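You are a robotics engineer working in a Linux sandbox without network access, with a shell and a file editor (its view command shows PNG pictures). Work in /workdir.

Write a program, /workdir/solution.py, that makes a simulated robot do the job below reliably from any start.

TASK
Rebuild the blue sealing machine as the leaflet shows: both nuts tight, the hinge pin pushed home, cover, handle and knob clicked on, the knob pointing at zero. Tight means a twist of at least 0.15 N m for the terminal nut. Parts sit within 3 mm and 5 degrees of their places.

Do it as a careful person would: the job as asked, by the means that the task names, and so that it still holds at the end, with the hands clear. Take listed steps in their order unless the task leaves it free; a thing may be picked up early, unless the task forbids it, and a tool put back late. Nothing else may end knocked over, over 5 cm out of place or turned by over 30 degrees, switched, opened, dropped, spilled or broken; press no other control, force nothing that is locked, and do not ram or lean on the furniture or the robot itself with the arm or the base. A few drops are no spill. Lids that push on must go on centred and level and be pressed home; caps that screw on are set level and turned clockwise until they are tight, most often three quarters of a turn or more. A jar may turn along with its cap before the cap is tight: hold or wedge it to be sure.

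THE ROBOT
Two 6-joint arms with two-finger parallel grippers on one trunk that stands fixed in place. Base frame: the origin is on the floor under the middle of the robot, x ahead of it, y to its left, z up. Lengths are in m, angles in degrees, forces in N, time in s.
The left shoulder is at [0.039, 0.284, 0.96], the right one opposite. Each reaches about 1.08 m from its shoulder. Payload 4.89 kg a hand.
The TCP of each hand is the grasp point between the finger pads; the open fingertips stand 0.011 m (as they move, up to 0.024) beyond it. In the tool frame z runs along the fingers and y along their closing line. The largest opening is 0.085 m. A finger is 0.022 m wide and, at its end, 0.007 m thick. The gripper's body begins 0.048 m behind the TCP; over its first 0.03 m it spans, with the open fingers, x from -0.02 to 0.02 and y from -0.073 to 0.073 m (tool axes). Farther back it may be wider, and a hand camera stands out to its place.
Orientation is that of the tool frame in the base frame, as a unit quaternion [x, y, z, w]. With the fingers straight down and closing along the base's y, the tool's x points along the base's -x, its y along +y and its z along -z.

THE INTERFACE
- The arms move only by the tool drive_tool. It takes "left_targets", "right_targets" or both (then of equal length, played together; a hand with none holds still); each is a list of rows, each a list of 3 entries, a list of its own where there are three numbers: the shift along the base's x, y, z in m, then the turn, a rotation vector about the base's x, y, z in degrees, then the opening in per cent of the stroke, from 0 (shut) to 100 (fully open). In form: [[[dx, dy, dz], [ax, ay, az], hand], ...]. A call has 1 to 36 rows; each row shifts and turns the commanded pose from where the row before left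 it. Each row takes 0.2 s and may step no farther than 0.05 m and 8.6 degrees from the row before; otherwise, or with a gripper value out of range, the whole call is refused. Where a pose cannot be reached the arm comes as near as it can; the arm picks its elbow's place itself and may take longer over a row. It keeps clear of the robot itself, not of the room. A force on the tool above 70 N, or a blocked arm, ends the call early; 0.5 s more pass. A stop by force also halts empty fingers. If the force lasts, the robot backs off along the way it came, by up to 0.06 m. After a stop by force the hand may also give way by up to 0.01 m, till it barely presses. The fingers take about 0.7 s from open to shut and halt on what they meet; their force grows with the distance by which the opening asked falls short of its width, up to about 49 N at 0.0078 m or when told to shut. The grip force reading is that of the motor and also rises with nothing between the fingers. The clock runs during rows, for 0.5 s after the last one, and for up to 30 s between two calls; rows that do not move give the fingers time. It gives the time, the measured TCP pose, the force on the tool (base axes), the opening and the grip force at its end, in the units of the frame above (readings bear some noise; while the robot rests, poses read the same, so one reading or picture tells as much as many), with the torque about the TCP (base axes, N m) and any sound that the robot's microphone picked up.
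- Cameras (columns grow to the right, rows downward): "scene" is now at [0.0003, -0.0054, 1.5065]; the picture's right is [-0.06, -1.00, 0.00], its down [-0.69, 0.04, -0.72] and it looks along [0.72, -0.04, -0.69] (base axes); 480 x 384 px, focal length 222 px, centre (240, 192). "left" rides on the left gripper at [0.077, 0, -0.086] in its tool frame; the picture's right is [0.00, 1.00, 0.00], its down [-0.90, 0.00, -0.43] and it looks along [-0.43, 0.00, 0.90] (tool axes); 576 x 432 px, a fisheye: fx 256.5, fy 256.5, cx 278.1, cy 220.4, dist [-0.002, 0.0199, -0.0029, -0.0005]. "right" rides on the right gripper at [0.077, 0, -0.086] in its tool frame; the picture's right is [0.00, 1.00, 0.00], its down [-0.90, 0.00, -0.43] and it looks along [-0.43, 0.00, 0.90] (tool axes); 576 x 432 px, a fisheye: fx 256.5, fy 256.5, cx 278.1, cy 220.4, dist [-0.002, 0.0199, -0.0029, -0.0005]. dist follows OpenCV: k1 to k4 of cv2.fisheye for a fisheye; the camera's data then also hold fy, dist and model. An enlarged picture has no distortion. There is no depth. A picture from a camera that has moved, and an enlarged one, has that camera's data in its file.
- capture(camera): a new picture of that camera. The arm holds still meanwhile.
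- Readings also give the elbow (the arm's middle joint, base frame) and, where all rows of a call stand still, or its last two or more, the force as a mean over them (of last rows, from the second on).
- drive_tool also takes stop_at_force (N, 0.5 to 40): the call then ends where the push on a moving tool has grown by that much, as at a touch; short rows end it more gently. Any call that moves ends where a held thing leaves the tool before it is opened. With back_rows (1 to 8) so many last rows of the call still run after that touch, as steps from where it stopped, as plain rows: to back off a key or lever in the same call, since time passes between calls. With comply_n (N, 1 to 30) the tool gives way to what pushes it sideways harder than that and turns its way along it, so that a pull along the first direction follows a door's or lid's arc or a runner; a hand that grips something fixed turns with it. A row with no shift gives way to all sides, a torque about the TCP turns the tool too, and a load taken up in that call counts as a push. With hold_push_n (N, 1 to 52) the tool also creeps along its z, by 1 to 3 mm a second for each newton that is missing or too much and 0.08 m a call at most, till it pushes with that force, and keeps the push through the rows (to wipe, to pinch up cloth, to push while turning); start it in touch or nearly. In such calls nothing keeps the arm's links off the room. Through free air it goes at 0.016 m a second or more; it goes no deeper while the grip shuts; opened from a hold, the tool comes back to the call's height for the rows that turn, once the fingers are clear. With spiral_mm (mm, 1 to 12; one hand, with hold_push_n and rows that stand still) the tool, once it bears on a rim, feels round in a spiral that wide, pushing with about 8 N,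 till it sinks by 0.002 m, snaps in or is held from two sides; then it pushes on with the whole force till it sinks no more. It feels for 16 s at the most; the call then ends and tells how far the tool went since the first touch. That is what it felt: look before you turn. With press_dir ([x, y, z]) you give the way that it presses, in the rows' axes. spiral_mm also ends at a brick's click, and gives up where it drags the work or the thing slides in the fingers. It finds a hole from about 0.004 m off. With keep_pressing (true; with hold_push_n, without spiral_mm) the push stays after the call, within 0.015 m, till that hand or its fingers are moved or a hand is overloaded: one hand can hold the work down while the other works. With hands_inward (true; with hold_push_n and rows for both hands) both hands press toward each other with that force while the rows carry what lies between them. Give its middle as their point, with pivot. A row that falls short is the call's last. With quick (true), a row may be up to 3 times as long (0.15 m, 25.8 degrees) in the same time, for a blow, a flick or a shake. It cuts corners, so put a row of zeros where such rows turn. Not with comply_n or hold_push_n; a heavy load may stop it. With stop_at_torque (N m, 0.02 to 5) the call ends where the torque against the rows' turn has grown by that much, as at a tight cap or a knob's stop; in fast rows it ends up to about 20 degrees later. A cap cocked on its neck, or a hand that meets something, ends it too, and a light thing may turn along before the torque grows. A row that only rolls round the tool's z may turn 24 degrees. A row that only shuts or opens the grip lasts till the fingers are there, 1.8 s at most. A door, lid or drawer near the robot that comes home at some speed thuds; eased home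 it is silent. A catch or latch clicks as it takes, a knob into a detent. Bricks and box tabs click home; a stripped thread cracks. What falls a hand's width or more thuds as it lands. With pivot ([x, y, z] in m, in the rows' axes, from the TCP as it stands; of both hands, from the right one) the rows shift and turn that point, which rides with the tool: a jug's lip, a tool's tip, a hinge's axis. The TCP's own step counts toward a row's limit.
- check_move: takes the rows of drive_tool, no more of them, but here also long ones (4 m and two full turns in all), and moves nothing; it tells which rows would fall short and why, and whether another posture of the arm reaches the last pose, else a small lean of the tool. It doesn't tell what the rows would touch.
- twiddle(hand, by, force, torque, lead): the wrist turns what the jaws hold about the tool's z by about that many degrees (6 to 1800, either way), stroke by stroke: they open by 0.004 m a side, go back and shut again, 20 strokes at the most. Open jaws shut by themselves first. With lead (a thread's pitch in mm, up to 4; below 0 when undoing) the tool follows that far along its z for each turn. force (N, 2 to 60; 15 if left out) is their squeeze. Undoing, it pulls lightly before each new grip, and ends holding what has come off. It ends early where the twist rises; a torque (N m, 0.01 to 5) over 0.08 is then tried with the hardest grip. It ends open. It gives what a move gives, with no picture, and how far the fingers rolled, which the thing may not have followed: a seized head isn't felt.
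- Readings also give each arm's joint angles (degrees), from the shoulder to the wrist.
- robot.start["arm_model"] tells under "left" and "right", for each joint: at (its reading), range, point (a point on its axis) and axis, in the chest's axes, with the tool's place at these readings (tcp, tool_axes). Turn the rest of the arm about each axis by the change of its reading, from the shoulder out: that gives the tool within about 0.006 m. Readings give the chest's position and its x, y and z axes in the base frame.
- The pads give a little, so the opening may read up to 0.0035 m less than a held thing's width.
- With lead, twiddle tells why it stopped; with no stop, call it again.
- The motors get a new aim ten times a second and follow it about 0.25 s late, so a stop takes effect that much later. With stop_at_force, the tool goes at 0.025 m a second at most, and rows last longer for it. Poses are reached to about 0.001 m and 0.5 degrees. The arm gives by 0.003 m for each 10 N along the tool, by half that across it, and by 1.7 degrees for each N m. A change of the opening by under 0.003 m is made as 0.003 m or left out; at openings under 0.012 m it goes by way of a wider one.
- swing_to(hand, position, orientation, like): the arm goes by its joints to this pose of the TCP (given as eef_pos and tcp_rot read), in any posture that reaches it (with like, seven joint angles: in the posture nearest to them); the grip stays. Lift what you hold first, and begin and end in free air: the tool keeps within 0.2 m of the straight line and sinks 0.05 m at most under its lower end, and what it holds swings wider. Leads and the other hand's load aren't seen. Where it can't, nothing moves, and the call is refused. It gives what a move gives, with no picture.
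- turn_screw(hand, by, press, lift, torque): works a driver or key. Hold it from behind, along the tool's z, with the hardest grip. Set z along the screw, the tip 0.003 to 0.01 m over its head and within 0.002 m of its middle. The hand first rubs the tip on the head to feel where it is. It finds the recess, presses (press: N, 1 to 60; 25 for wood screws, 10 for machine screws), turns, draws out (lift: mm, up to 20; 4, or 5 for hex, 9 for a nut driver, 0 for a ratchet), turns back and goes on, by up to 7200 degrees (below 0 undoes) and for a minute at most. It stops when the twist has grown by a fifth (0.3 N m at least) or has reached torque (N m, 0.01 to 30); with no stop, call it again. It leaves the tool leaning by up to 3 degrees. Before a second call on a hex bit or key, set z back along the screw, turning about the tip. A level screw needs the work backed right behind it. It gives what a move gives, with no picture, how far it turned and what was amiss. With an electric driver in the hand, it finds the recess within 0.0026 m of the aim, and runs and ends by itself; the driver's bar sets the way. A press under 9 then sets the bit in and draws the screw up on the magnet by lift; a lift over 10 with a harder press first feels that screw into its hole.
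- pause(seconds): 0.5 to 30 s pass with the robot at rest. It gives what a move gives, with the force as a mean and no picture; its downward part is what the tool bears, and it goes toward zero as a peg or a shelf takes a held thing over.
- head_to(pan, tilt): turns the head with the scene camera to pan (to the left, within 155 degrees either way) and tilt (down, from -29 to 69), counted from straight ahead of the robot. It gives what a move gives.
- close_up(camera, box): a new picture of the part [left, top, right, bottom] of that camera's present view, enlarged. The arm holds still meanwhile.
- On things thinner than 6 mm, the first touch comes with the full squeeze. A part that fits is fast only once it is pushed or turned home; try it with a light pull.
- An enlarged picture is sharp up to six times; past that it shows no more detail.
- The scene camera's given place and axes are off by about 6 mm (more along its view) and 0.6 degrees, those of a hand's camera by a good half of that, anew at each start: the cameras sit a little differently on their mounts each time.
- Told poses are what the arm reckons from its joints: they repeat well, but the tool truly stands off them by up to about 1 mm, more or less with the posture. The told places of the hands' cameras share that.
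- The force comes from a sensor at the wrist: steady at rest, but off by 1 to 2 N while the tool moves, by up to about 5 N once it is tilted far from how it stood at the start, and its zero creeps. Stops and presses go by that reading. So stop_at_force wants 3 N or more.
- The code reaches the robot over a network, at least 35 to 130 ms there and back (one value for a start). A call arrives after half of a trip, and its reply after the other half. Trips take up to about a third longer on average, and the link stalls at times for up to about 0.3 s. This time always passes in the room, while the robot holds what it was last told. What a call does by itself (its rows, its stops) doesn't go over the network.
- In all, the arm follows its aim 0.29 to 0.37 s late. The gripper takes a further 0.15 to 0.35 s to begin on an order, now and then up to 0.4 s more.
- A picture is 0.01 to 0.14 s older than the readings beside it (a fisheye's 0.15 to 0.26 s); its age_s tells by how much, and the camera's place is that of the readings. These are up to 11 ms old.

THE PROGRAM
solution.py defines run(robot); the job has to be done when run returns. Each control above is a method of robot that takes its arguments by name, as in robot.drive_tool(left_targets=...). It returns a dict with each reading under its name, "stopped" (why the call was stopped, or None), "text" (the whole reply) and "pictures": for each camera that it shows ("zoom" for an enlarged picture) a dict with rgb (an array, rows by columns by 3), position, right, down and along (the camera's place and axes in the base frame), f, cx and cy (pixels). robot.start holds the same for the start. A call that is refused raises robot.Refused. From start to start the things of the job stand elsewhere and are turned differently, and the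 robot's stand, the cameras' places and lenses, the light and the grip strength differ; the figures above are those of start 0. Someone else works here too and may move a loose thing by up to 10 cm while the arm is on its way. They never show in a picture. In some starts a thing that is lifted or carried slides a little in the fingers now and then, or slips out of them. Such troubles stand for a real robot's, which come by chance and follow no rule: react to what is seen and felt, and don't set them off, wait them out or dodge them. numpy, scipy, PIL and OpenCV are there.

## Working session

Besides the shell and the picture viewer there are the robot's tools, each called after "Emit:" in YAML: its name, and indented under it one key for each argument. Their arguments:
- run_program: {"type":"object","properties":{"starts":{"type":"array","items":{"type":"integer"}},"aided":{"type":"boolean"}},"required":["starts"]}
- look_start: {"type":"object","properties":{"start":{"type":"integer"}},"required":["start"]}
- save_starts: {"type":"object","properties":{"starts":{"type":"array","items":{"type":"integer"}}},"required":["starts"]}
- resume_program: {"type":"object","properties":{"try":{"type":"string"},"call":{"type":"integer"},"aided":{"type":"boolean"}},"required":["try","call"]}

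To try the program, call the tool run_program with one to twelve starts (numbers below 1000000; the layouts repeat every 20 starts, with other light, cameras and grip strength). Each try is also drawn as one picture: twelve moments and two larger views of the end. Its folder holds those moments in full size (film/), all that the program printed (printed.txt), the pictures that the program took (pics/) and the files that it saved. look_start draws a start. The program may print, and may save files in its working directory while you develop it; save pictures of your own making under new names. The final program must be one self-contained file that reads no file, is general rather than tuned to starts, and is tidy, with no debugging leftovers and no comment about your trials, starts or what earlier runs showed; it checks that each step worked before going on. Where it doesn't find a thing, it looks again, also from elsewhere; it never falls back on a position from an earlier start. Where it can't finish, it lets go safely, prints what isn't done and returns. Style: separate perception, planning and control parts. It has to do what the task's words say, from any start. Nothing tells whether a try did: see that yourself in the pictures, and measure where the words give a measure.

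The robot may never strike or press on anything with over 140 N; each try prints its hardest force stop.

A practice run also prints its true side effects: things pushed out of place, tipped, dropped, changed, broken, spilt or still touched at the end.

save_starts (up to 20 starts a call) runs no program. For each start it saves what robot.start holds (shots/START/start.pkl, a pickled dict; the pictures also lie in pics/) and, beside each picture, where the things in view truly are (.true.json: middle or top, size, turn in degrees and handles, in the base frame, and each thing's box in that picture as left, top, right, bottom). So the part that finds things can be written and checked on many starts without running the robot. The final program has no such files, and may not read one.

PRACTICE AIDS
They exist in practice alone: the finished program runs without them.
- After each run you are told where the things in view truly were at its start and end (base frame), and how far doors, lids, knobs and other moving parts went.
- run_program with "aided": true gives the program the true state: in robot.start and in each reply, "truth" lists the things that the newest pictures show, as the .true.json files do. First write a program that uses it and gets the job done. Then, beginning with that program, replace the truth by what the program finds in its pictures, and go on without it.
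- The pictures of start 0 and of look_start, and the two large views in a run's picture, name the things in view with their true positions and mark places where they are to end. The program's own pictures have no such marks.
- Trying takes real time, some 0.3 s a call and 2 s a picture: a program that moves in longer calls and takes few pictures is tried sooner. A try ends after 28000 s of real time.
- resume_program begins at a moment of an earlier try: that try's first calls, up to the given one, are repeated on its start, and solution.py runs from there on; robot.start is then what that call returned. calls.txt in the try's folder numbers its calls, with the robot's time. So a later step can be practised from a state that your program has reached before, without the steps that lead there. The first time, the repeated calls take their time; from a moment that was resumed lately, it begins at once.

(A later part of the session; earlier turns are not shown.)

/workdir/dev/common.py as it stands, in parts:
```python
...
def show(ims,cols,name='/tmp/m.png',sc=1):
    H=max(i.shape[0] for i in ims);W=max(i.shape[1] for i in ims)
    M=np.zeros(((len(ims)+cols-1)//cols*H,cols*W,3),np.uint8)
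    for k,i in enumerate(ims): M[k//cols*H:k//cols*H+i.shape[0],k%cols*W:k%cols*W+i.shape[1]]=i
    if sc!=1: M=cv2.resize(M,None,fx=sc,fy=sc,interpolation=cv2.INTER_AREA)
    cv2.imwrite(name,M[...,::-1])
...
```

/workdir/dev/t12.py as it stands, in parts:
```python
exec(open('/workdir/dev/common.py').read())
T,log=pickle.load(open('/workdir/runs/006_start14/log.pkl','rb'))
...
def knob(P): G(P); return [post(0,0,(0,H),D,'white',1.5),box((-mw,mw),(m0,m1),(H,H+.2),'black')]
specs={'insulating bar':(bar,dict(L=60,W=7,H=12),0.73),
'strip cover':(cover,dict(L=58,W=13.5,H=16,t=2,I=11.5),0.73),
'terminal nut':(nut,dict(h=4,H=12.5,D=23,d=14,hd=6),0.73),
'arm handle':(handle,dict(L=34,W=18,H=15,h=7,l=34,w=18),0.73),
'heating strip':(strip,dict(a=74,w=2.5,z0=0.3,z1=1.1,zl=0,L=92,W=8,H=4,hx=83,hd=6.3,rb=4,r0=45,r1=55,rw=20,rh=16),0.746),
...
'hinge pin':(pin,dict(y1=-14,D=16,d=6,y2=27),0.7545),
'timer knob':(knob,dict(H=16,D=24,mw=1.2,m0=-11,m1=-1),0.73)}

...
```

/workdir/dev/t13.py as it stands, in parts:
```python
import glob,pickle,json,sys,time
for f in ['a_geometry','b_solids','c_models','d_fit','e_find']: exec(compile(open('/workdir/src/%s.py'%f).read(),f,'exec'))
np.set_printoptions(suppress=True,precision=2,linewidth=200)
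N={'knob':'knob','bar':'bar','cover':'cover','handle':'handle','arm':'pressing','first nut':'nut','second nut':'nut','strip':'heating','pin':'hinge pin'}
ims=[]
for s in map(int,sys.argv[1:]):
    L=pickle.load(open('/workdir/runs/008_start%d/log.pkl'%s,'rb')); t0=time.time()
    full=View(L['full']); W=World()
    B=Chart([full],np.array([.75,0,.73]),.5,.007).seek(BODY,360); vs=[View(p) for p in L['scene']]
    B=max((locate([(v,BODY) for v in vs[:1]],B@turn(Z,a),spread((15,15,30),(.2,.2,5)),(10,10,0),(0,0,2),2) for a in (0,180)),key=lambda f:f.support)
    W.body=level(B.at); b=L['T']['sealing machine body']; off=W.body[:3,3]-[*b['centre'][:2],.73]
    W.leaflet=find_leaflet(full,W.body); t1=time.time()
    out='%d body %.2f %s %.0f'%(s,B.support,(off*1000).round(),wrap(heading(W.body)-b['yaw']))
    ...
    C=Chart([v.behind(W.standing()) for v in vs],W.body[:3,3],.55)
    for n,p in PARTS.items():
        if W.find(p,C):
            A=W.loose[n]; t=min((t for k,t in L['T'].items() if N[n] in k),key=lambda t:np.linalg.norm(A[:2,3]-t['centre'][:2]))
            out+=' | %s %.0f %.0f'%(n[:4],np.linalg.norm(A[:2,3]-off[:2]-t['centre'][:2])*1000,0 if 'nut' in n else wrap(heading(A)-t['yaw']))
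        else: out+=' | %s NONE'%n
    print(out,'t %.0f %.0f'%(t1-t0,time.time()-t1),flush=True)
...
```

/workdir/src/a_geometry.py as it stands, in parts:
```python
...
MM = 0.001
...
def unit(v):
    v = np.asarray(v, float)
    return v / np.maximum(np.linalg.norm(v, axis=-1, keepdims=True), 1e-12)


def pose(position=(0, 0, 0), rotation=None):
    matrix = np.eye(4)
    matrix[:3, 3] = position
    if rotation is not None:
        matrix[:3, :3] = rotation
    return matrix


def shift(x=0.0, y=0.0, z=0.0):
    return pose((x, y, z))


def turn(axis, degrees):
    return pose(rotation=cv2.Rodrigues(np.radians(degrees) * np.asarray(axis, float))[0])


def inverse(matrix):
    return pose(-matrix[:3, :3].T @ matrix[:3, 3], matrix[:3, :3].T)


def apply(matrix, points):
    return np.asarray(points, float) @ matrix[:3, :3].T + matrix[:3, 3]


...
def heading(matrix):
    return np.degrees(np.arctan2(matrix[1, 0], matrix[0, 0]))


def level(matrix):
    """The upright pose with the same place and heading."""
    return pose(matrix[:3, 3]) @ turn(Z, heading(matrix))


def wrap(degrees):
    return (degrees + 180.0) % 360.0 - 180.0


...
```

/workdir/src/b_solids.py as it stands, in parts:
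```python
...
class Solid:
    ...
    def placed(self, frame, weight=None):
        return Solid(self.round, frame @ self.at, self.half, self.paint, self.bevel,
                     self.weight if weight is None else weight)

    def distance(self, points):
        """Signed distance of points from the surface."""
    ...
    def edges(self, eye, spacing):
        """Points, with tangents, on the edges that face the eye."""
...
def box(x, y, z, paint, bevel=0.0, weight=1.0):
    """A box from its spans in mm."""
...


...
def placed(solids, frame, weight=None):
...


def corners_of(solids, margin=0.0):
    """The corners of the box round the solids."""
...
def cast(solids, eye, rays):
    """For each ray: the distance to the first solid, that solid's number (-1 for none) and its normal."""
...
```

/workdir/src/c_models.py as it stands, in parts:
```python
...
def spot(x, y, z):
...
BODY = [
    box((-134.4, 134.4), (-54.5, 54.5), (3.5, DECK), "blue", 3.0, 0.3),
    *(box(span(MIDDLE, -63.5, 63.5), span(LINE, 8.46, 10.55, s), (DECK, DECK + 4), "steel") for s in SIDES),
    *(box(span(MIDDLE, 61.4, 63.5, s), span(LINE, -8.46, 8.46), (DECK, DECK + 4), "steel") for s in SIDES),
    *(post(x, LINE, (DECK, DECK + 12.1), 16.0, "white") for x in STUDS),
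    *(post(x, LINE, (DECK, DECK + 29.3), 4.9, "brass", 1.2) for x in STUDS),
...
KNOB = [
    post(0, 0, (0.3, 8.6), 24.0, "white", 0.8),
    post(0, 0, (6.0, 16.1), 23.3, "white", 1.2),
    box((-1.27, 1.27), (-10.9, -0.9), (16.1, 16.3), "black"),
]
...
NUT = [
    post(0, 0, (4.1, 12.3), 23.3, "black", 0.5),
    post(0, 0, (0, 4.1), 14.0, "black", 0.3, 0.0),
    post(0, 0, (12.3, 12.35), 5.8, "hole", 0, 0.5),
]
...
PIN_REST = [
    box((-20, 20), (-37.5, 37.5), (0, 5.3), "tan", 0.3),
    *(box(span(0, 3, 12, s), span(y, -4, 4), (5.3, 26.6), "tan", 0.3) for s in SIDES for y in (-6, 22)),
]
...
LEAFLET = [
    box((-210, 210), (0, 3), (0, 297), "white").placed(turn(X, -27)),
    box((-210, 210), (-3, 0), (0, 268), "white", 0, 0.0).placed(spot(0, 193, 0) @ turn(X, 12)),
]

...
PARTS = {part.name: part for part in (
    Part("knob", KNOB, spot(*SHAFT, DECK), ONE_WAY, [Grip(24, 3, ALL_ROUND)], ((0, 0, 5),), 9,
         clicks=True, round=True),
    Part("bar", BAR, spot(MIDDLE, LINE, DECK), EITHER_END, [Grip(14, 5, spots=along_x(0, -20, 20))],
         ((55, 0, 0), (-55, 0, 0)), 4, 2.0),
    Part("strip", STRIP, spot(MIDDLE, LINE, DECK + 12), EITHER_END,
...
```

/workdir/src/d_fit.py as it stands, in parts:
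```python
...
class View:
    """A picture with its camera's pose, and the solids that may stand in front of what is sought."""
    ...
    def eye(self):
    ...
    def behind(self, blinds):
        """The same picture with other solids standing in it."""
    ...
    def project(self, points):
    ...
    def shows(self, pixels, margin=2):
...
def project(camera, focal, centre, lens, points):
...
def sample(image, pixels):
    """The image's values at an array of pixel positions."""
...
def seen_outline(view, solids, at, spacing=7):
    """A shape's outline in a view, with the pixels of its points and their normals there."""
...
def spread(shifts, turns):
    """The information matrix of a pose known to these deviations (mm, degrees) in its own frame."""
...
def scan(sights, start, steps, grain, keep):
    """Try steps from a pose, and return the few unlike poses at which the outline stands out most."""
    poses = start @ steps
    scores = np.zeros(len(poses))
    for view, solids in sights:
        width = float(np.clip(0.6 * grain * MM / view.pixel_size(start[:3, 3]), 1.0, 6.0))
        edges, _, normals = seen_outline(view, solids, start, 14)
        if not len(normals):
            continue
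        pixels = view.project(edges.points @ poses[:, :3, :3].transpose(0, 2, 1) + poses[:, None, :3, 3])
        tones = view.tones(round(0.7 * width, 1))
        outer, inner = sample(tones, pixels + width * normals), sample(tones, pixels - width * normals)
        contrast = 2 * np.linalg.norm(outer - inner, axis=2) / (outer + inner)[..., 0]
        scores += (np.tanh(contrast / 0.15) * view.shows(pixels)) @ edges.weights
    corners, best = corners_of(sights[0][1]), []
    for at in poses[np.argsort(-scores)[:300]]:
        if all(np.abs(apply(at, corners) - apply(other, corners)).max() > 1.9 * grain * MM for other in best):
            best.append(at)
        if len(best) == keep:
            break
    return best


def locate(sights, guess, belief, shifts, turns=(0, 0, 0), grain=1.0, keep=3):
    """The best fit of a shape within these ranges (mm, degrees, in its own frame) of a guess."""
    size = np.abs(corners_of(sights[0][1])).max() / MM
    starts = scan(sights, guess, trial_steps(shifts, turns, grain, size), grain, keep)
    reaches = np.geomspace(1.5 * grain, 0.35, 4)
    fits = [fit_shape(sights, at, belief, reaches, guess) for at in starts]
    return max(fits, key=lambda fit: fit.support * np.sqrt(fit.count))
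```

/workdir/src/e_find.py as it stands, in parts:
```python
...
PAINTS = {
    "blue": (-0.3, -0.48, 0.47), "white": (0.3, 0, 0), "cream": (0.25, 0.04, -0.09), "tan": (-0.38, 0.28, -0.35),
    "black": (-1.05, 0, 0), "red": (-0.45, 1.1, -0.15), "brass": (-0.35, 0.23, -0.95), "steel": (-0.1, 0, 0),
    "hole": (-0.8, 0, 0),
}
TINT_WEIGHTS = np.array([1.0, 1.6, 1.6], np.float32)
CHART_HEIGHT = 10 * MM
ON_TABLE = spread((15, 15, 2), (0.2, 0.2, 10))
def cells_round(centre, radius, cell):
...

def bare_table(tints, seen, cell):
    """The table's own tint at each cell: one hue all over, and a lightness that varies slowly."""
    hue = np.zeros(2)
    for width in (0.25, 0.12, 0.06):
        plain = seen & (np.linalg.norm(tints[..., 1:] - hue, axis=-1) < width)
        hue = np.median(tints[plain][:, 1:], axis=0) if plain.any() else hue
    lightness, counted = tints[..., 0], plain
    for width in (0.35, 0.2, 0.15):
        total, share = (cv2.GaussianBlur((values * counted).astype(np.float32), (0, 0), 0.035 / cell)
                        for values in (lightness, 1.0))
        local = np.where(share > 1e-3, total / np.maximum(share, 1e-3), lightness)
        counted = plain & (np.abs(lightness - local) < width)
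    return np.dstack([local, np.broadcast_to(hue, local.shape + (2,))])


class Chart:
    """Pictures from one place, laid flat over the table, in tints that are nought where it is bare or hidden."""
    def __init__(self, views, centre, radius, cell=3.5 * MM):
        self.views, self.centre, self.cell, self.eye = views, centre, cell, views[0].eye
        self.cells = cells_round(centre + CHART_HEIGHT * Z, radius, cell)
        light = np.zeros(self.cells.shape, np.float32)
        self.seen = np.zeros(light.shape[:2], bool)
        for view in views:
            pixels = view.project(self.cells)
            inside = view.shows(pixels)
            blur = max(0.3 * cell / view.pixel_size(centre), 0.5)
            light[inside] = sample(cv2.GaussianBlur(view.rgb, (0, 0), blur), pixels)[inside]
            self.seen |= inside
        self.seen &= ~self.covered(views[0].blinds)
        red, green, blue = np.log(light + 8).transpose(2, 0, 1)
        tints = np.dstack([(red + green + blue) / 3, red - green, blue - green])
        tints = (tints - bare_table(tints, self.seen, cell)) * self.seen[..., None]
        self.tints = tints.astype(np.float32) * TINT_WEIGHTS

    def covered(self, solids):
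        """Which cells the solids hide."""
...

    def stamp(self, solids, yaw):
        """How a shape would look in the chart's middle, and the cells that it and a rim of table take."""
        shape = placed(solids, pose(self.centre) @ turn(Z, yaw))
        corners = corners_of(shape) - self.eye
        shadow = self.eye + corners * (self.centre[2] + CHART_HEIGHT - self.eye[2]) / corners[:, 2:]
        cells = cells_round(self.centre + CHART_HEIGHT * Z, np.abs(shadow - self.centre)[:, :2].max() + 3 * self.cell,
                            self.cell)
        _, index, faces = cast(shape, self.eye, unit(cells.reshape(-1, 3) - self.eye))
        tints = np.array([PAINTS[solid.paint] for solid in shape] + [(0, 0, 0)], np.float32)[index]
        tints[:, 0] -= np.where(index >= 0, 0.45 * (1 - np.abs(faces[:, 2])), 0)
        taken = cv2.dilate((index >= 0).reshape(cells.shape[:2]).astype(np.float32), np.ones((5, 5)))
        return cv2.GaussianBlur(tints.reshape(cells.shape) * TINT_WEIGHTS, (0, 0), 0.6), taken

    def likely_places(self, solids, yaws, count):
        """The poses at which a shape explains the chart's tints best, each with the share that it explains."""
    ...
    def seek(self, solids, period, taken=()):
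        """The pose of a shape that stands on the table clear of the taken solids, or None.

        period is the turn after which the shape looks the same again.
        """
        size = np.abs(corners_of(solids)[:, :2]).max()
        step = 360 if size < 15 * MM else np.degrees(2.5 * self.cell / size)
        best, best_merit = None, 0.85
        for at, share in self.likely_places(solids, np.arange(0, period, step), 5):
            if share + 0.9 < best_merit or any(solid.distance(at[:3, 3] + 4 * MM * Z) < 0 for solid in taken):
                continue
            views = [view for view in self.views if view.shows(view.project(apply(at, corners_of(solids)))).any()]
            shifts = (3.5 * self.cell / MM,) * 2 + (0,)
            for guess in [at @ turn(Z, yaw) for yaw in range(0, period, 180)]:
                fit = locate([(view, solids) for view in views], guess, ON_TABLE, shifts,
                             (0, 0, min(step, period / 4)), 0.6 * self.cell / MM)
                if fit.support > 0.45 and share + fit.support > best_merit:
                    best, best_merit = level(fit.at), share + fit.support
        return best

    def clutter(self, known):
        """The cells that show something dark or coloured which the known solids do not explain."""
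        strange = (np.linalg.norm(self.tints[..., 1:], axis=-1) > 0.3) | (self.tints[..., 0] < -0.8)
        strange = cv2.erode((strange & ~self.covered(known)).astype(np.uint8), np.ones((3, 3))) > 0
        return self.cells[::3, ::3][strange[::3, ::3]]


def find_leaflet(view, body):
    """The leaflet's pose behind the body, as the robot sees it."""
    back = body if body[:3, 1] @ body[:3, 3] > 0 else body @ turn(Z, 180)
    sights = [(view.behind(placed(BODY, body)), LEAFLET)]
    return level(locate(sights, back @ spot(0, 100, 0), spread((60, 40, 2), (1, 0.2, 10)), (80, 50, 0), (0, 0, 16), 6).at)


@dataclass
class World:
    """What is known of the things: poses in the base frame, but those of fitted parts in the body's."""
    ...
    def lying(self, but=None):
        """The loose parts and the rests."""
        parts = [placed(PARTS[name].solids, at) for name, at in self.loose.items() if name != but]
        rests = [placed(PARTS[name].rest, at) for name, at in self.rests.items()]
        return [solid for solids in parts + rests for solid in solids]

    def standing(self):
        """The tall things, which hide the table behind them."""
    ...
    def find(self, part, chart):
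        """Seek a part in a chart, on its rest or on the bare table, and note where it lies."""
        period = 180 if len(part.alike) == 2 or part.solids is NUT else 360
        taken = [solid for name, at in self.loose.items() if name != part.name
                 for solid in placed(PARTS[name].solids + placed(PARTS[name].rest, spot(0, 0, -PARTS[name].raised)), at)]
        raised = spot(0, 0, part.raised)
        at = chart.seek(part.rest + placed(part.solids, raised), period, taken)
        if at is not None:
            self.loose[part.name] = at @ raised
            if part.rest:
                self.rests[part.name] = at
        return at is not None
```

View /tmp/m.png

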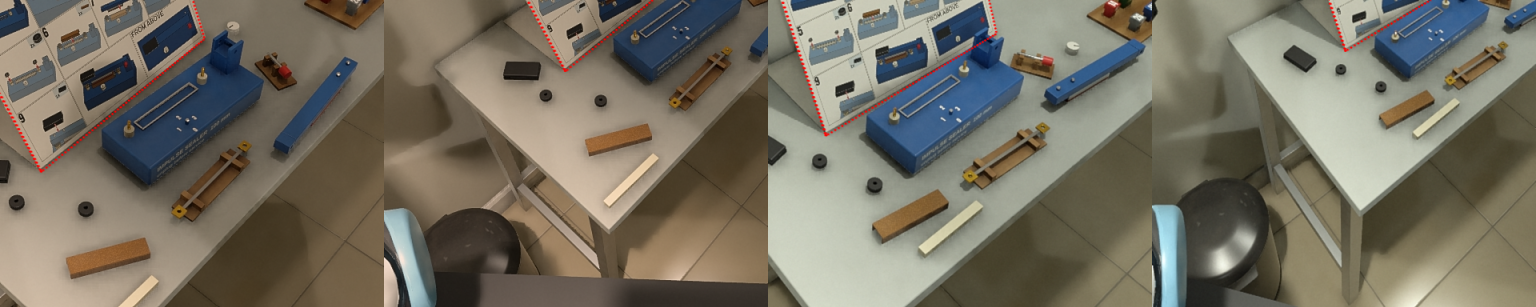

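```bash
cd /workdir && python3 - <<'E'
s=open('src/c_models.py').read()
s=s.replace('''(0, 297), "white").placed(turn(X, -27))''','''(0, 306), "white").placed(turn(X, -30))''')
s=s.replace('''spot(0, 193, 0) @ turn(X, 12)),
]''','''spot(0, 190, 0) @ turn(X, 8)),
]
WALL = [box((-2000, 2000), (205, 600), (-500, 2000), "white")]''')
open('src/c_models.py','w').write(s)
s=open('src/e_find.py').read()
s=s.replace('''        shape = placed(solids, pose(self.centre) @ turn(Z, yaw))
''','''        large = [solid for solid in solids if np.median(solid.half) > self.cell / 2]
        shape = placed(large, pose(self.centre) @ turn(Z, yaw))
''')
s=s.replace("tints[:, 0] -= np.where(index >= 0, 0.45 *","tints[:, 0] -= np.where(index >= 0, 0.5 *")
s=s.replace('''def find_leaflet(view, body):''','''def find_leaflet(views, body):''')
s=s.replace('''    sights = [(view.behind(placed(BODY, body)), LEAFLET)]
    return level(locate(sights, back @ spot(0, 100, 0), spread((60, 40, 2), (1, 0.2, 10)), (80, 50, 0), (0, 0, 16), 6).at)
''','''    sights = [(view.behind(placed(BODY, body)), LEAFLET) for view in views]
    belief = spread((60, 40, 2), (0.3, 0.2, 10))
    return level(locate(sights, back @ spot(0, 100, 0), belief, (80, 50, 0), (0, 0, 16), grain=5, keep=6).at)
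''')
open('src/e_find.py','w').write(s)
s=open('src/d_fit.py').read()
s=s.replace("reaches = np.geomspace(1.5 * grain, 0.35, 4)","reaches = np.geomspace(1.5 * grain, 0.35 * grain, 4)")
s=s.replace('''        edges, _, normals = seen_outline(view, solids, start, 14)
        if not len(normals):
            continue
        pixels = view.project(edges.points @ poses[:, :3, :3].transpose(0, 2, 1) + poses[:, None, :3, 3])
        tones = view.tones(round(0.7 * width, 1))
        outer, inner = sample(tones, pixels + width * normals), sample(tones, pixels - width * normals)
        contrast = 2 * np.linalg.norm(outer - inner, axis=2) / (outer + inner)[..., 0]
        scores += (np.tanh(contrast / 0.15) * view.shows(pixels)) @ edges.weights
''','''        edges, pixels, normals = seen_outline(view, solids, start, 14)
        inside = view.shows(pixels, -20)
        if not inside.any():
            continue
        across = width * normals[inside]
        pixels = view.project(edges.points[inside] @ poses[:, :3, :3].transpose(0, 2, 1) + poses[:, None, :3, 3])
        tones = view.tones(round(0.7 * width, 1))
        outer, inner = sample(tones, pixels + across), sample(tones, pixels - across)
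        contrast = 2 * np.linalg.norm(outer - inner, axis=2) / (outer + inner)[..., 0]
        scores += (np.tanh(contrast / 0.15) * view.shows(pixels)) @ edges.weights[inside]
''')
open('src/d_fit.py','w').write(s)
s=open('dev/t13.py').read()
s=s.replace("find_leaflet(full,","find_leaflet([full]+vs,").replace("(0,0,2),2)","(0,0,5),2)")
open('dev/t13.py','w').write(s)
E
export OMP_NUM_THREADS=1 OPENBLAS_NUM_THREADS=1; (python3 dev/t13.py 0 1 2 3 4 & python3 dev/t13.py 5 6 7 8 9; wait) | sed 's/| bar.*| arm/| arm/'
```

```text
0 body 0.82 [  5. -12.   3.] -1 | knob 4 -59 | arm 3 -1 | pin 2 -1 | hand 6 0 t 6 12
5 body 0.81 [  1.   7. -13.] -0 | knob 1 8 | arm 1 -1 | pin 1 -1 | hand 341 -170 t 5 13
1 body 0.80 [ -7.   3. -10.] 1 | knob 1 71 | arm 1 -0 | pin 1 -0 | hand 3 -180 t 5 12
6 body 0.81 [ 0. -1.  0.] -1 leaf [ 5. -1.] -1 | knob NONE | arm 1 -0 | pin 3 -1 | hand 1 1 t 5 21
2 body 0.82 [-3.  8. -2.] 0 leaf [1. 0.] -0 | knob 1 -32 | arm 2 0 | pin 1 0 | hand 1 -180 t 5 12
7 body 0.82 [-8. -1. -7.] -1 | knob NONE | arm 1 -0 | pin 1 -1 | hand 2 -1 t 4 12
3 body 0.32 [ 18.  -9. -10.] -1 | knob 10 24 | arm 13 1 | pin 11 -0 | hand 20 -179 t 6 13
8 body 0.82 [ 5.  3. -6.] 0 leaf [5. 0.] -1 | knob 182 2 | arm 1 -0 | pin 2 -0 | hand 2 -0 t 6 14
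4 body 0.80 [  9.   3. -10.] 0 | knob 0 -6 | arm 1 1 | pin 1 -0 | hand 2 -179 t 6 12
9 body 0.79 [ 2.  5. -2.] 1 leaf [1. 2.] 1 | knob 4 8 | arm 5 1 | pin 4 0 | hand 5 -178 t 5 14
```

```bash
cd /workdir && cat > /tmp/r.py <<'E'
import glob,pickle,json,sys,time
for f in ['a_geometry','b_solids','c_models','d_fit','e_find']: exec(compile(open('/workdir/src/%s.py'%f).read(),f,'exec'))
exec(open('/workdir/dev/common.py').read().split('\n',2)[2])
for s in range(10):
    L=pickle.load(open('/workdir/runs/008_start%d/log.pkl'%s,'rb')); vs=[View(p) for p in L['scene']]; full=View(L['full'])
    b=L['T']['sealing machine body']; B=level(locate([(vs[0],BODY)],shift(*b['centre'][:2],.73)@turn(Z,b['yaw']),spread((15,15,30),(.2,.2,5)),(24,24,0),(0,0,1),2).at)
    k=L['T']['timer knob']; c=B[:3,3]+np.r_[np.subtract(k['centre'],b['centre'])[:2],0]
    W=World(B,find_leaflet([full],B))
    C=Chart([v.behind(W.standing()) for v in vs],B[:3,3],.55); out=[]
    for a,sh in C.likely_places(KNOB,[0],4):
        views = [view for view in C.views if view.shows(view.project(apply(a, corners_of(KNOB)))).any()]
        f=locate([(v,KNOB) for v in views],a,ON_TABLE,(10,10,0),(0,0,0),1.5)
        S=[KNOB[2]]
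        g=locate([(v,S) for v in views],f.at,spread(.5,(.2,.2,30)),(0,0,0),(0,0,180),1.0)
        out.append('[d%.0f sh%.2f sup%.2f mark %.2f %.0f]'%(np.linalg.norm(f.at[:3,3]-c)*1000,sh,f.support,g.support,wrap(heading(g.at)-k['yaw'])))
    print(s,*out)
E
python3 /tmp/r.py
```

```text
0 [d4 sh0.36 sup0.76 mark 0.85 4] [d540 sh0.13 sup0.29 mark 0.18 124] [d125 sh0.13 sup0.02 mark 0.00 123] [d434 sh0.12 sup0.31 mark 0.45 -171]
1 [d710 sh0.48 sup0.20 mark 0.46 -113] [d0 sh0.39 sup0.72 mark 0.87 -5] [d210 sh0.17 sup0.00 mark 0.00 -103] [d527 sh0.16 sup0.22 mark 0.37 -106]
2 [d1 sh0.54 sup0.63 mark 0.71 7] [d507 sh0.37 sup0.16 mark 0.36 146] [d775 sh0.30 sup0.07 mark 0.05 150] [d540 sh0.29 sup0.11 mark 0.33 147]
3 [d4 sh0.49 sup0.64 mark 0.76 -19] [d483 sh0.16 sup0.04 mark 0.00 -150] [d507 sh0.15 sup0.00 mark 0.00 -150] [d331 sh0.13 sup0.07 mark 0.00 -150]
4 [d0 sh0.46 sup0.76 mark 0.92 -4] [d506 sh0.31 sup0.09 mark 0.09 5] [d538 sh0.28 sup0.25 mark 0.37 -7] [d227 sh0.24 sup0.02 mark 0.00 -5]
5 [d1 sh0.53 sup0.69 mark 0.64 -132] [d482 sh0.41 sup0.14 mark 0.38 -170] [d247 sh0.38 sup0.21 mark 0.42 -172] [d246 sh0.38 sup0.16 mark 0.37 -174]
6 [d793 sh0.25 sup0.12 mark 0.15 135] [d192 sh0.24 sup0.15 mark 0.01 137] [d536 sh0.23 sup0.17 mark 0.03 135] [d465 sh0.23 sup0.22 mark 0.21 138]
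7 [d392 sh0.15 sup0.00 mark 0.00 176] [d393 sh0.13 sup0.02 mark 0.00 176] [d418 sh0.12 sup0.00 mark 0.00 176]
8 [d439 sh0.22 sup0.26 mark 0.13 20] [d344 sh0.20 sup0.11 mark 0.04 1] [d369 sh0.19 sup0.39 mark 0.16 2] [d157 sh0.18 sup0.05 mark 0.01 1]
9 [d4 sh0.54 sup0.62 mark 0.59 115] [d342 sh0.31 sup0.23 mark 0.22 -165] [d500 sh0.23 sup0.19 mark 0.00 -173] [d320 sh0.22 sup0.14 mark 0.20 -180]
```

```bash
cd /workdir && python3 - <<'E'
s=open('src/e_find.py').read()
s=s.replace("TINT_WEIGHTS = np.array([1.0, 1.6, 1.6], np.float32)\n","")
s=s.replace('''def bare_table(''','''def telling(tints):
    """Tints scaled by how much they tell: light shade tells nothing, and what is brighter than the table much."""
    lightness = 2.2 * np.maximum(tints[..., :1], 0) + 1.2 * np.minimum(tints[..., :1] + 0.25, 0)
    return np.concatenate([lightness, 1.6 * tints[..., 1:]], -1).astype(np.float32)


def bare_table(''')
s=s.replace('''        tints = (tints - bare_table(tints, self.seen, cell)) * self.seen[..., None]
        self.tints = tints.astype(np.float32) * TINT_WEIGHTS
''','''        self.tints = telling(tints - bare_table(tints, self.seen, cell)) * self.seen[..., None]
''')
s=s.replace("cv2.GaussianBlur(tints.reshape(cells.shape) * TINT_WEIGHTS, (0, 0), 0.6), taken","telling(cv2.GaussianBlur(tints.reshape(cells.shape), (0, 0), 0.6)), taken")
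a=s.index("        size = np.abs(corners_of(solids)[:, :2]).max()"); b=s.index("    def clutter")
s=s[:a]+'''        size = np.abs(corners_of(solids)[:, :2]).max()
        small = size < 15 * MM
        step = 40 if small else np.degrees(2.5 * self.cell / size)
        shifts, grain = (3.5 * self.cell / MM,) * 2 + (0,), 0.6 * self.cell / MM
        best, best_merit = None, 0.85
        for at, share in self.likely_places(solids, [0] if small else np.arange(0, period, step), 6):
            if share + 0.9 < best_merit or any(solid.distance(at[:3, 3] + 4 * MM * Z) < 0 for solid in taken):
                continue
            sights = [(view, solids) for view in self.views if view.shows(view.project(apply(at, corners_of(solids)))).any()]
            for yaw in range(0, period, step if small else 180):
                fit = locate(sights, at @ turn(Z, yaw), ON_TABLE, shifts, (0, 0, 0.7 * step), grain) if sights else None
                if fit and fit.support > 0.45 and share + fit.support > best_merit:
                    best, best_merit = level(fit.at), share + fit.support
        return best

'''+s[b:]
s=s.replace('''def find_leaflet(''','''def fit_body(views, guess):
    """The body's pose, and so the table's height, from close pictures taken afar."""
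    sights, belief = [(view, BODY) for view in views], spread((20, 20, 30), (0.2, 0.2, 5))
    rough = max((locate(sights, guess @ turn(Z, yaw), belief, (27, 27, 0), (0, 0, 6), grain=3, keep=4)
                 for yaw in (0, 180)), key=lambda fit: fit.support)
    return locate(sights, rough.at, belief, (6, 6, 0), (0, 0, 2), grain=1.5)


def find_leaflet(''')
s=s.replace("period = 180 if len(part.alike) == 2 or part.solids is NUT else 360","period = 360 if part.rest is PIN_REST else 360 // len(part.alike)")
open('src/e_find.py','w').write(s)
s=open('dev/t13.py').read()
a=s.index("    B=max(("); b=s.index("    W.body=")
s=s[:a]+"    B=fit_body(vs[:1],B)\n"+s[b:]
s=s.replace("for n,p in PARTS.items():","for n,p in sorted(PARTS.items(),key=lambda q:-np.ptp(corners_of(q[1].solids),axis=0).max()):")
open('dev/t13.py','w').write(s)
E
export OMP_NUM_THREADS=1 OPENBLAS_NUM_THREADS=1; (python3 dev/t13.py 0 1 2 3 4 & python3 dev/t13.py 5 6 7 8 9; wait)
```

```text
5 body 0.81 [  1.   7. -13.] -0 | arm 1 -1 | stri 0 -180 | bar 1 -180 | cove 1 -180 | hand 371 132 | pin 1 -1 | knob 1 -7 | firs 1 0 | seco 334 0 t 6 13
0 body 0.82 [  5. -12.   3.] -1 | arm 3 -1 | stri 1 179 | bar 3 179 | cove 5 179 | hand 6 0 | pin NONE | knob 4 -0 | firs 4 0 | seco 7 0 t 6 16
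1 body 0.80 [ -7.   3. -10.] 1 | arm 1 -0 | stri 1 -180 | bar NONE | cove 0 179 | hand 3 -180 | pin 1 -0 | knob 0 4 | firs 0 0 | seco 0 0 t 5 14
6 body 0.81 [ 0. -1.  0.] -1 leaf [ 5. -1.] -1 | arm 1 -0 | stri 1 179 | bar 1 -180 | cove 1 179 | hand 1 1 | pin 3 -1 | knob 2 -26 | firs 1 0 | seco 1 0 t 6 17
2 body 0.82 [-3.  8. -2.] 0 leaf [1. 0.] -0 | arm 2 0 | stri 0 -180 | bar 0 -180 | cove 1 0 | hand 1 -180 | pin 1 0 | knob 1 -7 | firs 0 0 | seco 1 0 t 5 11
7 body 0.82 [-7. -1. -7.] -0 | arm 1 -0 | stri 1 180 | bar 2 179 | cove 4 -0 | hand 2 -1 | pin 2 -1 | knob 5 9 | firs 2 0 | seco 2 0 t 4 11
3 body 0.81 [-7. -6.  0.] 1 | arm 4 1 | stri 1 -179 | bar 3 -180 | cove 4 -180 | hand 7 -180 | pin 5 -0 | knob 4 5 | firs 2 0 | seco 6 0 t 4 12
8 body 0.82 [ 6.  3. -6.] 0 leaf [ 5. -0.] -1 | arm 1 -0 | stri 1 180 | bar 1 180 | cove 1 -180 | hand 2 -0 | pin 2 -0 | knob 1 -29 | firs 1 0 | seco 1 0 t 7 14
4 body 0.81 [  9.   3. -10.] 0 | arm 1 1 | stri 2 -180 | bar 3 0 | cove 2 -180 | hand 2 -179 | pin 1 -0 | knob 1 -1 | firs 1 0 | seco 1 0 t 6 11
9 body 0.79 [ 3.  5. -2.] 1 leaf [1. 2.] 1 | arm 5 1 | stri 2 -179 | bar 4 -180 | cove 5 -179 | hand 6 -178 | pin 4 0 | knob 3 -10 | firs 4 0 | seco 4 0 t 7 16
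```

```bash
cd /workdir && cat > /tmp/r.py <<'E'
import glob,pickle,json,sys,time
for f in ['a_geometry','b_solids','c_models','d_fit','e_find']: exec(compile(open('/workdir/src/%s.py'%f).read(),f,'exec'))
exec(open('/workdir/dev/common.py').read().split('\n',2)[2])
ims=[]
for s,n,k in ((0,'pin','hinge pin'),(1,'bar','insulating bar'),(5,'handle','arm handle')):
    L=pickle.load(open('/workdir/runs/008_start%d/log.pkl'%s,'rb')); vs=[View(p) for p in L['scene']]; full=View(L['full'])
    b=L['T']['sealing machine body']; B=level(locate([(vs[0],BODY)],shift(*b['centre'][:2],.73)@turn(Z,b['yaw']),spread((15,15,30),(.2,.2,5)),(24,24,0),(0,0,1),2).at)
    k=L['T'][k]; c=B[:3,3]+np.r_[np.subtract(k['centre'],b['centre'])[:2],0]
    W=World(B,find_leaflet([full]+vs,B)); p=PARTS[n]; S=p.rest+placed(p.solids,spot(0,0,p.raised))
    C=Chart([v.behind(W.standing()) for v in vs],B[:3,3],.55); out=[]
    for a,sh in C.likely_places(S,np.arange(0,360,10),4):
        views = [view for view in C.views if view.shows(view.project(apply(a, corners_of(S)))).any()]
        f=locate([(v,S) for v in views],a,ON_TABLE,(12,12,0),(0,0,8),2.1)
        out.append('[d%.0f>%.0f yaw%.0f sh%.2f sup%.2f]'%(np.linalg.norm(a[:3,3]-c)*1000,np.linalg.norm(f.at[:3,3]-c)*1000,wrap(heading(a)-k['yaw']),sh,f.support))
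    print(s,*out)
    im=np.clip(128+100*np.dstack([C.tints[...,0]+C.tints[...,1],C.tints[...,0],C.tints[...,0]+C.tints[...,2]]),0,255).astype(np.uint8)
    ims.append(cv2.resize(im[::-1,::-1][60:280],None,fx=1.6,fy=1.6))
show(ims,3)
E
python3 /tmp/r.py
```

```text
0 [d308>291 yaw110 sh0.46 sup0.23] [d560>556 yaw-80 sh0.44 sup0.21] [d319>306 yaw110 sh0.44 sup0.23] [d294>289 yaw110 sh0.44 sup0.13]
1 [d205>204 yaw96 sh0.58 sup0.30] [d183>171 yaw96 sh0.58 sup0.29] [d226>227 yaw96 sh0.57 sup0.30] [d249>245 yaw96 sh0.56 sup0.30]
5 [d277>281 yaw-104 sh0.68 sup0.30] [d310>307 yaw-84 sh0.61 sup0.24] [d345>341 yaw-164 sh0.61 sup0.46] [d374>368 yaw136 sh0.59 sup0.63]
```

View /tmp/m.png

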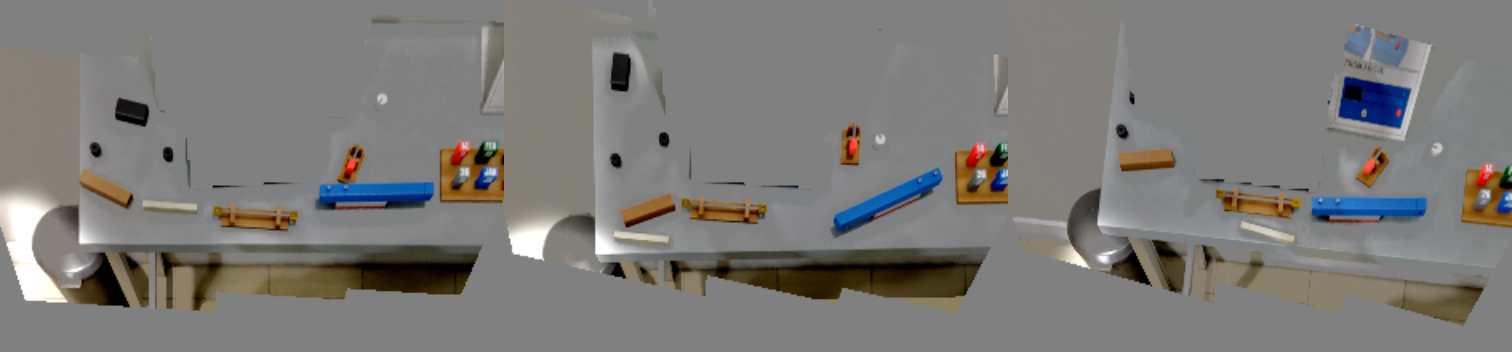

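```bash
cd /workdir && python3 - <<'E'
s=open('src/e_find.py').read()
a=s.index("    def stamp("); b=s.index("    def clutter")
s=s[:a]+'''    def stamp(self, solids, at, middle):
        """How a shape would look in the cells round a middle, and the cells that it and a rim of table take."""
        shape = placed([solid for solid in solids if np.median(solid.half) > self.cell / 2], at)
        corners = corners_of(shape) - self.eye
        shadow = self.eye + corners * (middle[2] - self.eye[2]) / corners[:, 2:]
        cells = cells_round(middle, min(np.abs(shadow - middle).max(), 0.3) + 4 * self.cell, self.cell)
        _, index, faces = cast(shape, self.eye, unit(cells.reshape(-1, 3) - self.eye))
        tints = np.array([PAINTS[solid.paint] for solid in shape] + [(0, 0, 0)], np.float32)[index]
        tints[:, 0] -= np.where(index >= 0, 0.5 * (1 - np.abs(faces[:, 2])), 0)
        taken = cv2.dilate((index >= 0).reshape(cells.shape[:2]).astype(np.float32), np.ones((7, 7)))
        return telling(cv2.GaussianBlur(tints.reshape(cells.shape), (0, 0), 0.6)), taken

    def shares(self, tints, solids, at):
        """For each cell, the share of a shape's tints that is found when it is shifted from its own cell to there."""
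        stamp, taken = self.stamp(solids, at, self.cells[self.cell_of(at)])
        padded = cv2.copyMakeBorder(tints, *[len(stamp) // 2] * 4, cv2.BORDER_CONSTANT)
        gain = 2 * cv2.matchTemplate(padded, stamp, cv2.TM_CCORR)
        return (gain - cv2.matchTemplate((padded ** 2).sum(2), taken, cv2.TM_CCORR)) / (stamp ** 2).sum()

    def cell_of(self, at):
        index = np.round((at[:2, 3] - self.cells[0, 0, :2]) / self.cell).astype(int)
        return tuple(np.clip(index, 0, len(self.cells) - 1))

    def likely_places(self, tints, solids, yaws, count):
        """The poses at which a shape explains the tints best."""
        shares = np.array([self.shares(tints, solids, pose(self.centre) @ turn(Z, yaw)) for yaw in yaws])
        best, places = shares.max(0), []
        while len(places) < count and best.max() > 0.1:
            row, column = np.unravel_index(best.argmax(), best.shape)
            cell = self.cells[row, column]
            places.append(pose(cell - CHART_HEIGHT * Z) @ turn(Z, yaws[shares[:, row, column].argmax()]))
            near = apply(inverse(places[-1]), self.cells)[..., :2]
            best[(np.abs(near) < np.abs(corners_of(solids)[:, :2]).max(0) + 8 * MM).all(-1)] = -np.inf
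        return places

    def seek(self, solids, period, known=()):
        """The pose of a shape that stands on the table among the known solids, or None.

        period is the turn after which the shape looks the same again.
        """
        tints = self.tints * ~self.covered(known)[..., None]
        size = np.abs(corners_of(solids)[:, :2]).max()
        small = size < 15 * MM
        step = 40 if small else np.degrees(2.5 * self.cell / size)
        shifts, grain = (3.5 * self.cell / MM,) * 2 + (0,), 0.6 * self.cell / MM
        best, best_merit = None, 0.9
        for at in self.likely_places(tints, solids, [0] if small else np.arange(0, period, step), 8):
            corners = apply(at, corners_of(solids))
            sights = [(view, solids) for view in self.views if view.shows(view.project(corners)).any()]
            if not sights or best_merit > 1.4:
                continue
            fit = max((locate(sights, at @ turn(Z, yaw), ON_TABLE, shifts, (0, 0, 0.7 * step), grain)
                       for yaw in range(0, period, step if small else 180)), key=lambda fit: fit.support)
            merit = fit.support + self.shares(tints, solids, fit.at)[self.cell_of(fit.at)]
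            MERIT(fit, merit)
            if fit.support > 0.45 and merit > best_merit:
                best, best_merit = level(fit.at), merit
        return best

'''+s[b:]
a=s.index("    sights = [(view.behind(placed(BODY, body))"); b=s.index("@dataclass\nclass World")
s=s[:a]+'''    sights = [(view.behind(placed(BODY, body)), LEAFLET) for view in views]
    belief = spread((100, 50, 2), (0.3, 0.2, 10))
    rough = locate(sights[:1], back @ spot(0, 110, 0), belief, (180, 60, 0), (0, 0, 18), grain=7, keep=10)
    return level(locate(sights, rough.at, belief, (12, 20, 0), (0, 0, 2), grain=4).at)


'''+s[b:]
a=s.index("        taken = [solid for name, at in self.loose"); b=s.index("        if at is not None:")
s=s[:a]+'''        raised = spot(0, 0, part.raised)
        at = chart.seek(part.rest + placed(part.solids, raised), period, self.lying(but=part.name))
'''+s[b:]
s=s.replace("for name, at in self.rests.items()]","for name, at in self.rests.items() if name != but]")
open('src/e_find.py','w').write(s)
s=open('dev/t13.py').read()
s=s.replace("ims=[]","ims=[]; MM_=[]\ndef MERIT(f,m): MM_.append((m,f.support))")
s=s.replace("        if W.find(p,C):","        MM_.clear(); ok=W.find(p,C); MM_.sort(reverse=True); q='/'.join('%.0f'%(m*10) for m,_ in MM_[:2])\n        if ok:")
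s=s.replace("t['yaw']))\n        else","t['yaw']))+' '+q\n        else").replace("NONE'%n","NONE '%n+q").replace("wrap(heading(A)-t['yaw'])","wrap(2*(heading(A)-t['yaw']))/2 if len(p.alike)==2 else wrap(heading(A)-t['yaw'])")
open('dev/t13.py','w').write(s)
E
export OMP_NUM_THREADS=1 OPENBLAS_NUM_THREADS=1; (python3 dev/t13.py 0 1 2 3 4 & python3 dev/t13.py 5 6 7 8 9; wait)
```

```text
0 body 0.82 [  5. -12.   3.] -1 | arm 3 -1 16 | stri 1 -1 15 | bar 3 -1 17 | cove 5 -1 18 | hand 6 0 17 | pin 2 -1 16 | knob 4 -0 17 | firs 4 0 17 | seco 7 0 18 t 5 12
5 body 0.81 [  1.   7. -13.] -0 | arm 1 -1 18 | stri 0 0 16 | bar 1 0 13/7 | cove 1 0 19 | hand 1 -1 18 | pin 1 -1 16 | knob 1 -7 16 | firs 1 0 18 | seco 1 0 18 t 7 12
1 body 0.80 [ -7.   3. -10.] 1 | arm 1 -0 17 | stri 1 0 15 | bar 622 84 10/6 | cove 0 -1 19 | hand 3 0 17 | pin 1 -0 16 | knob 0 4 17 | firs 0 0 17 | seco 0 0 17 t 5 13
6 body 0.81 [ 0. -1.  0.] -1 leaf [ 5. -1.] -1 | arm 1 -0 16 | stri 1 -1 16 | bar 1 0 17 | cove 1 -1 19 | hand 1 1 16 | pin 3 -1 14 | knob 2 -26 14/5 | firs 1 0 18 | seco 1 0 18 t 3 20
2 body 0.82 [-3.  8. -2.] 0 leaf [32. -8.] -0 | arm 2 0 18 | stri 0 0 16 | bar 0 0 18 | cove 1 0 19 | hand 1 0 17 | pin 1 0 18 | knob 1 -7 15 | firs 0 0 18 | seco 1 0 18 t 5 11
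7 body 0.82 [-7. -1. -7.] -0 | arm 1 -0 16 | stri 1 -0 15 | bar 2 -1 19 | cove 4 -0 17 | hand 2 -1 18 | pin 2 -1 15 | knob 5 10 16 | firs 2 0 17 | seco 2 0 18 t 5 11
3 body 0.81 [-7. -6.  0.] 1 | arm 4 1 17 | stri 1 1 16 | bar 3 0 18 | cove 4 0 18 | hand 7 0 16 | pin 5 -0 16 | knob 4 5 16 | firs 2 0 17 | seco 6 0 18 t 5 11
8 body 0.82 [ 6.  3. -6.] 0 leaf [ 4. -0.] -1 | arm 1 -0 16 | stri 1 -0 15 | bar 1 -0 18 | cove 1 0 18 | hand 2 -0 17 | pin 2 -0 16 | knob 1 -29 16 | firs 1 0 18 | seco 1 0 18 t 6 12
4 body 0.81 [  9.   3. -10.] 0 | arm 1 1 18 | stri 2 0 16 | bar 3 0 17/10 | cove 2 0 18 | hand 2 1 16 | pin 1 -0 16 | knob 1 -1 14 | firs 1 0 18 | seco 1 0 18 t 5 11
9 body 0.79 [ 3.  5. -2.] 1 leaf [1. 2.] 1 | arm 5 1 18 | stri 2 1 15 | bar 4 0 18 | cove 5 1 19 | hand 6 2 17 | pin 4 0 13/5 | knob 3 -10 17 | firs 4 0 18 | seco 4 0 18 t 5 12
```

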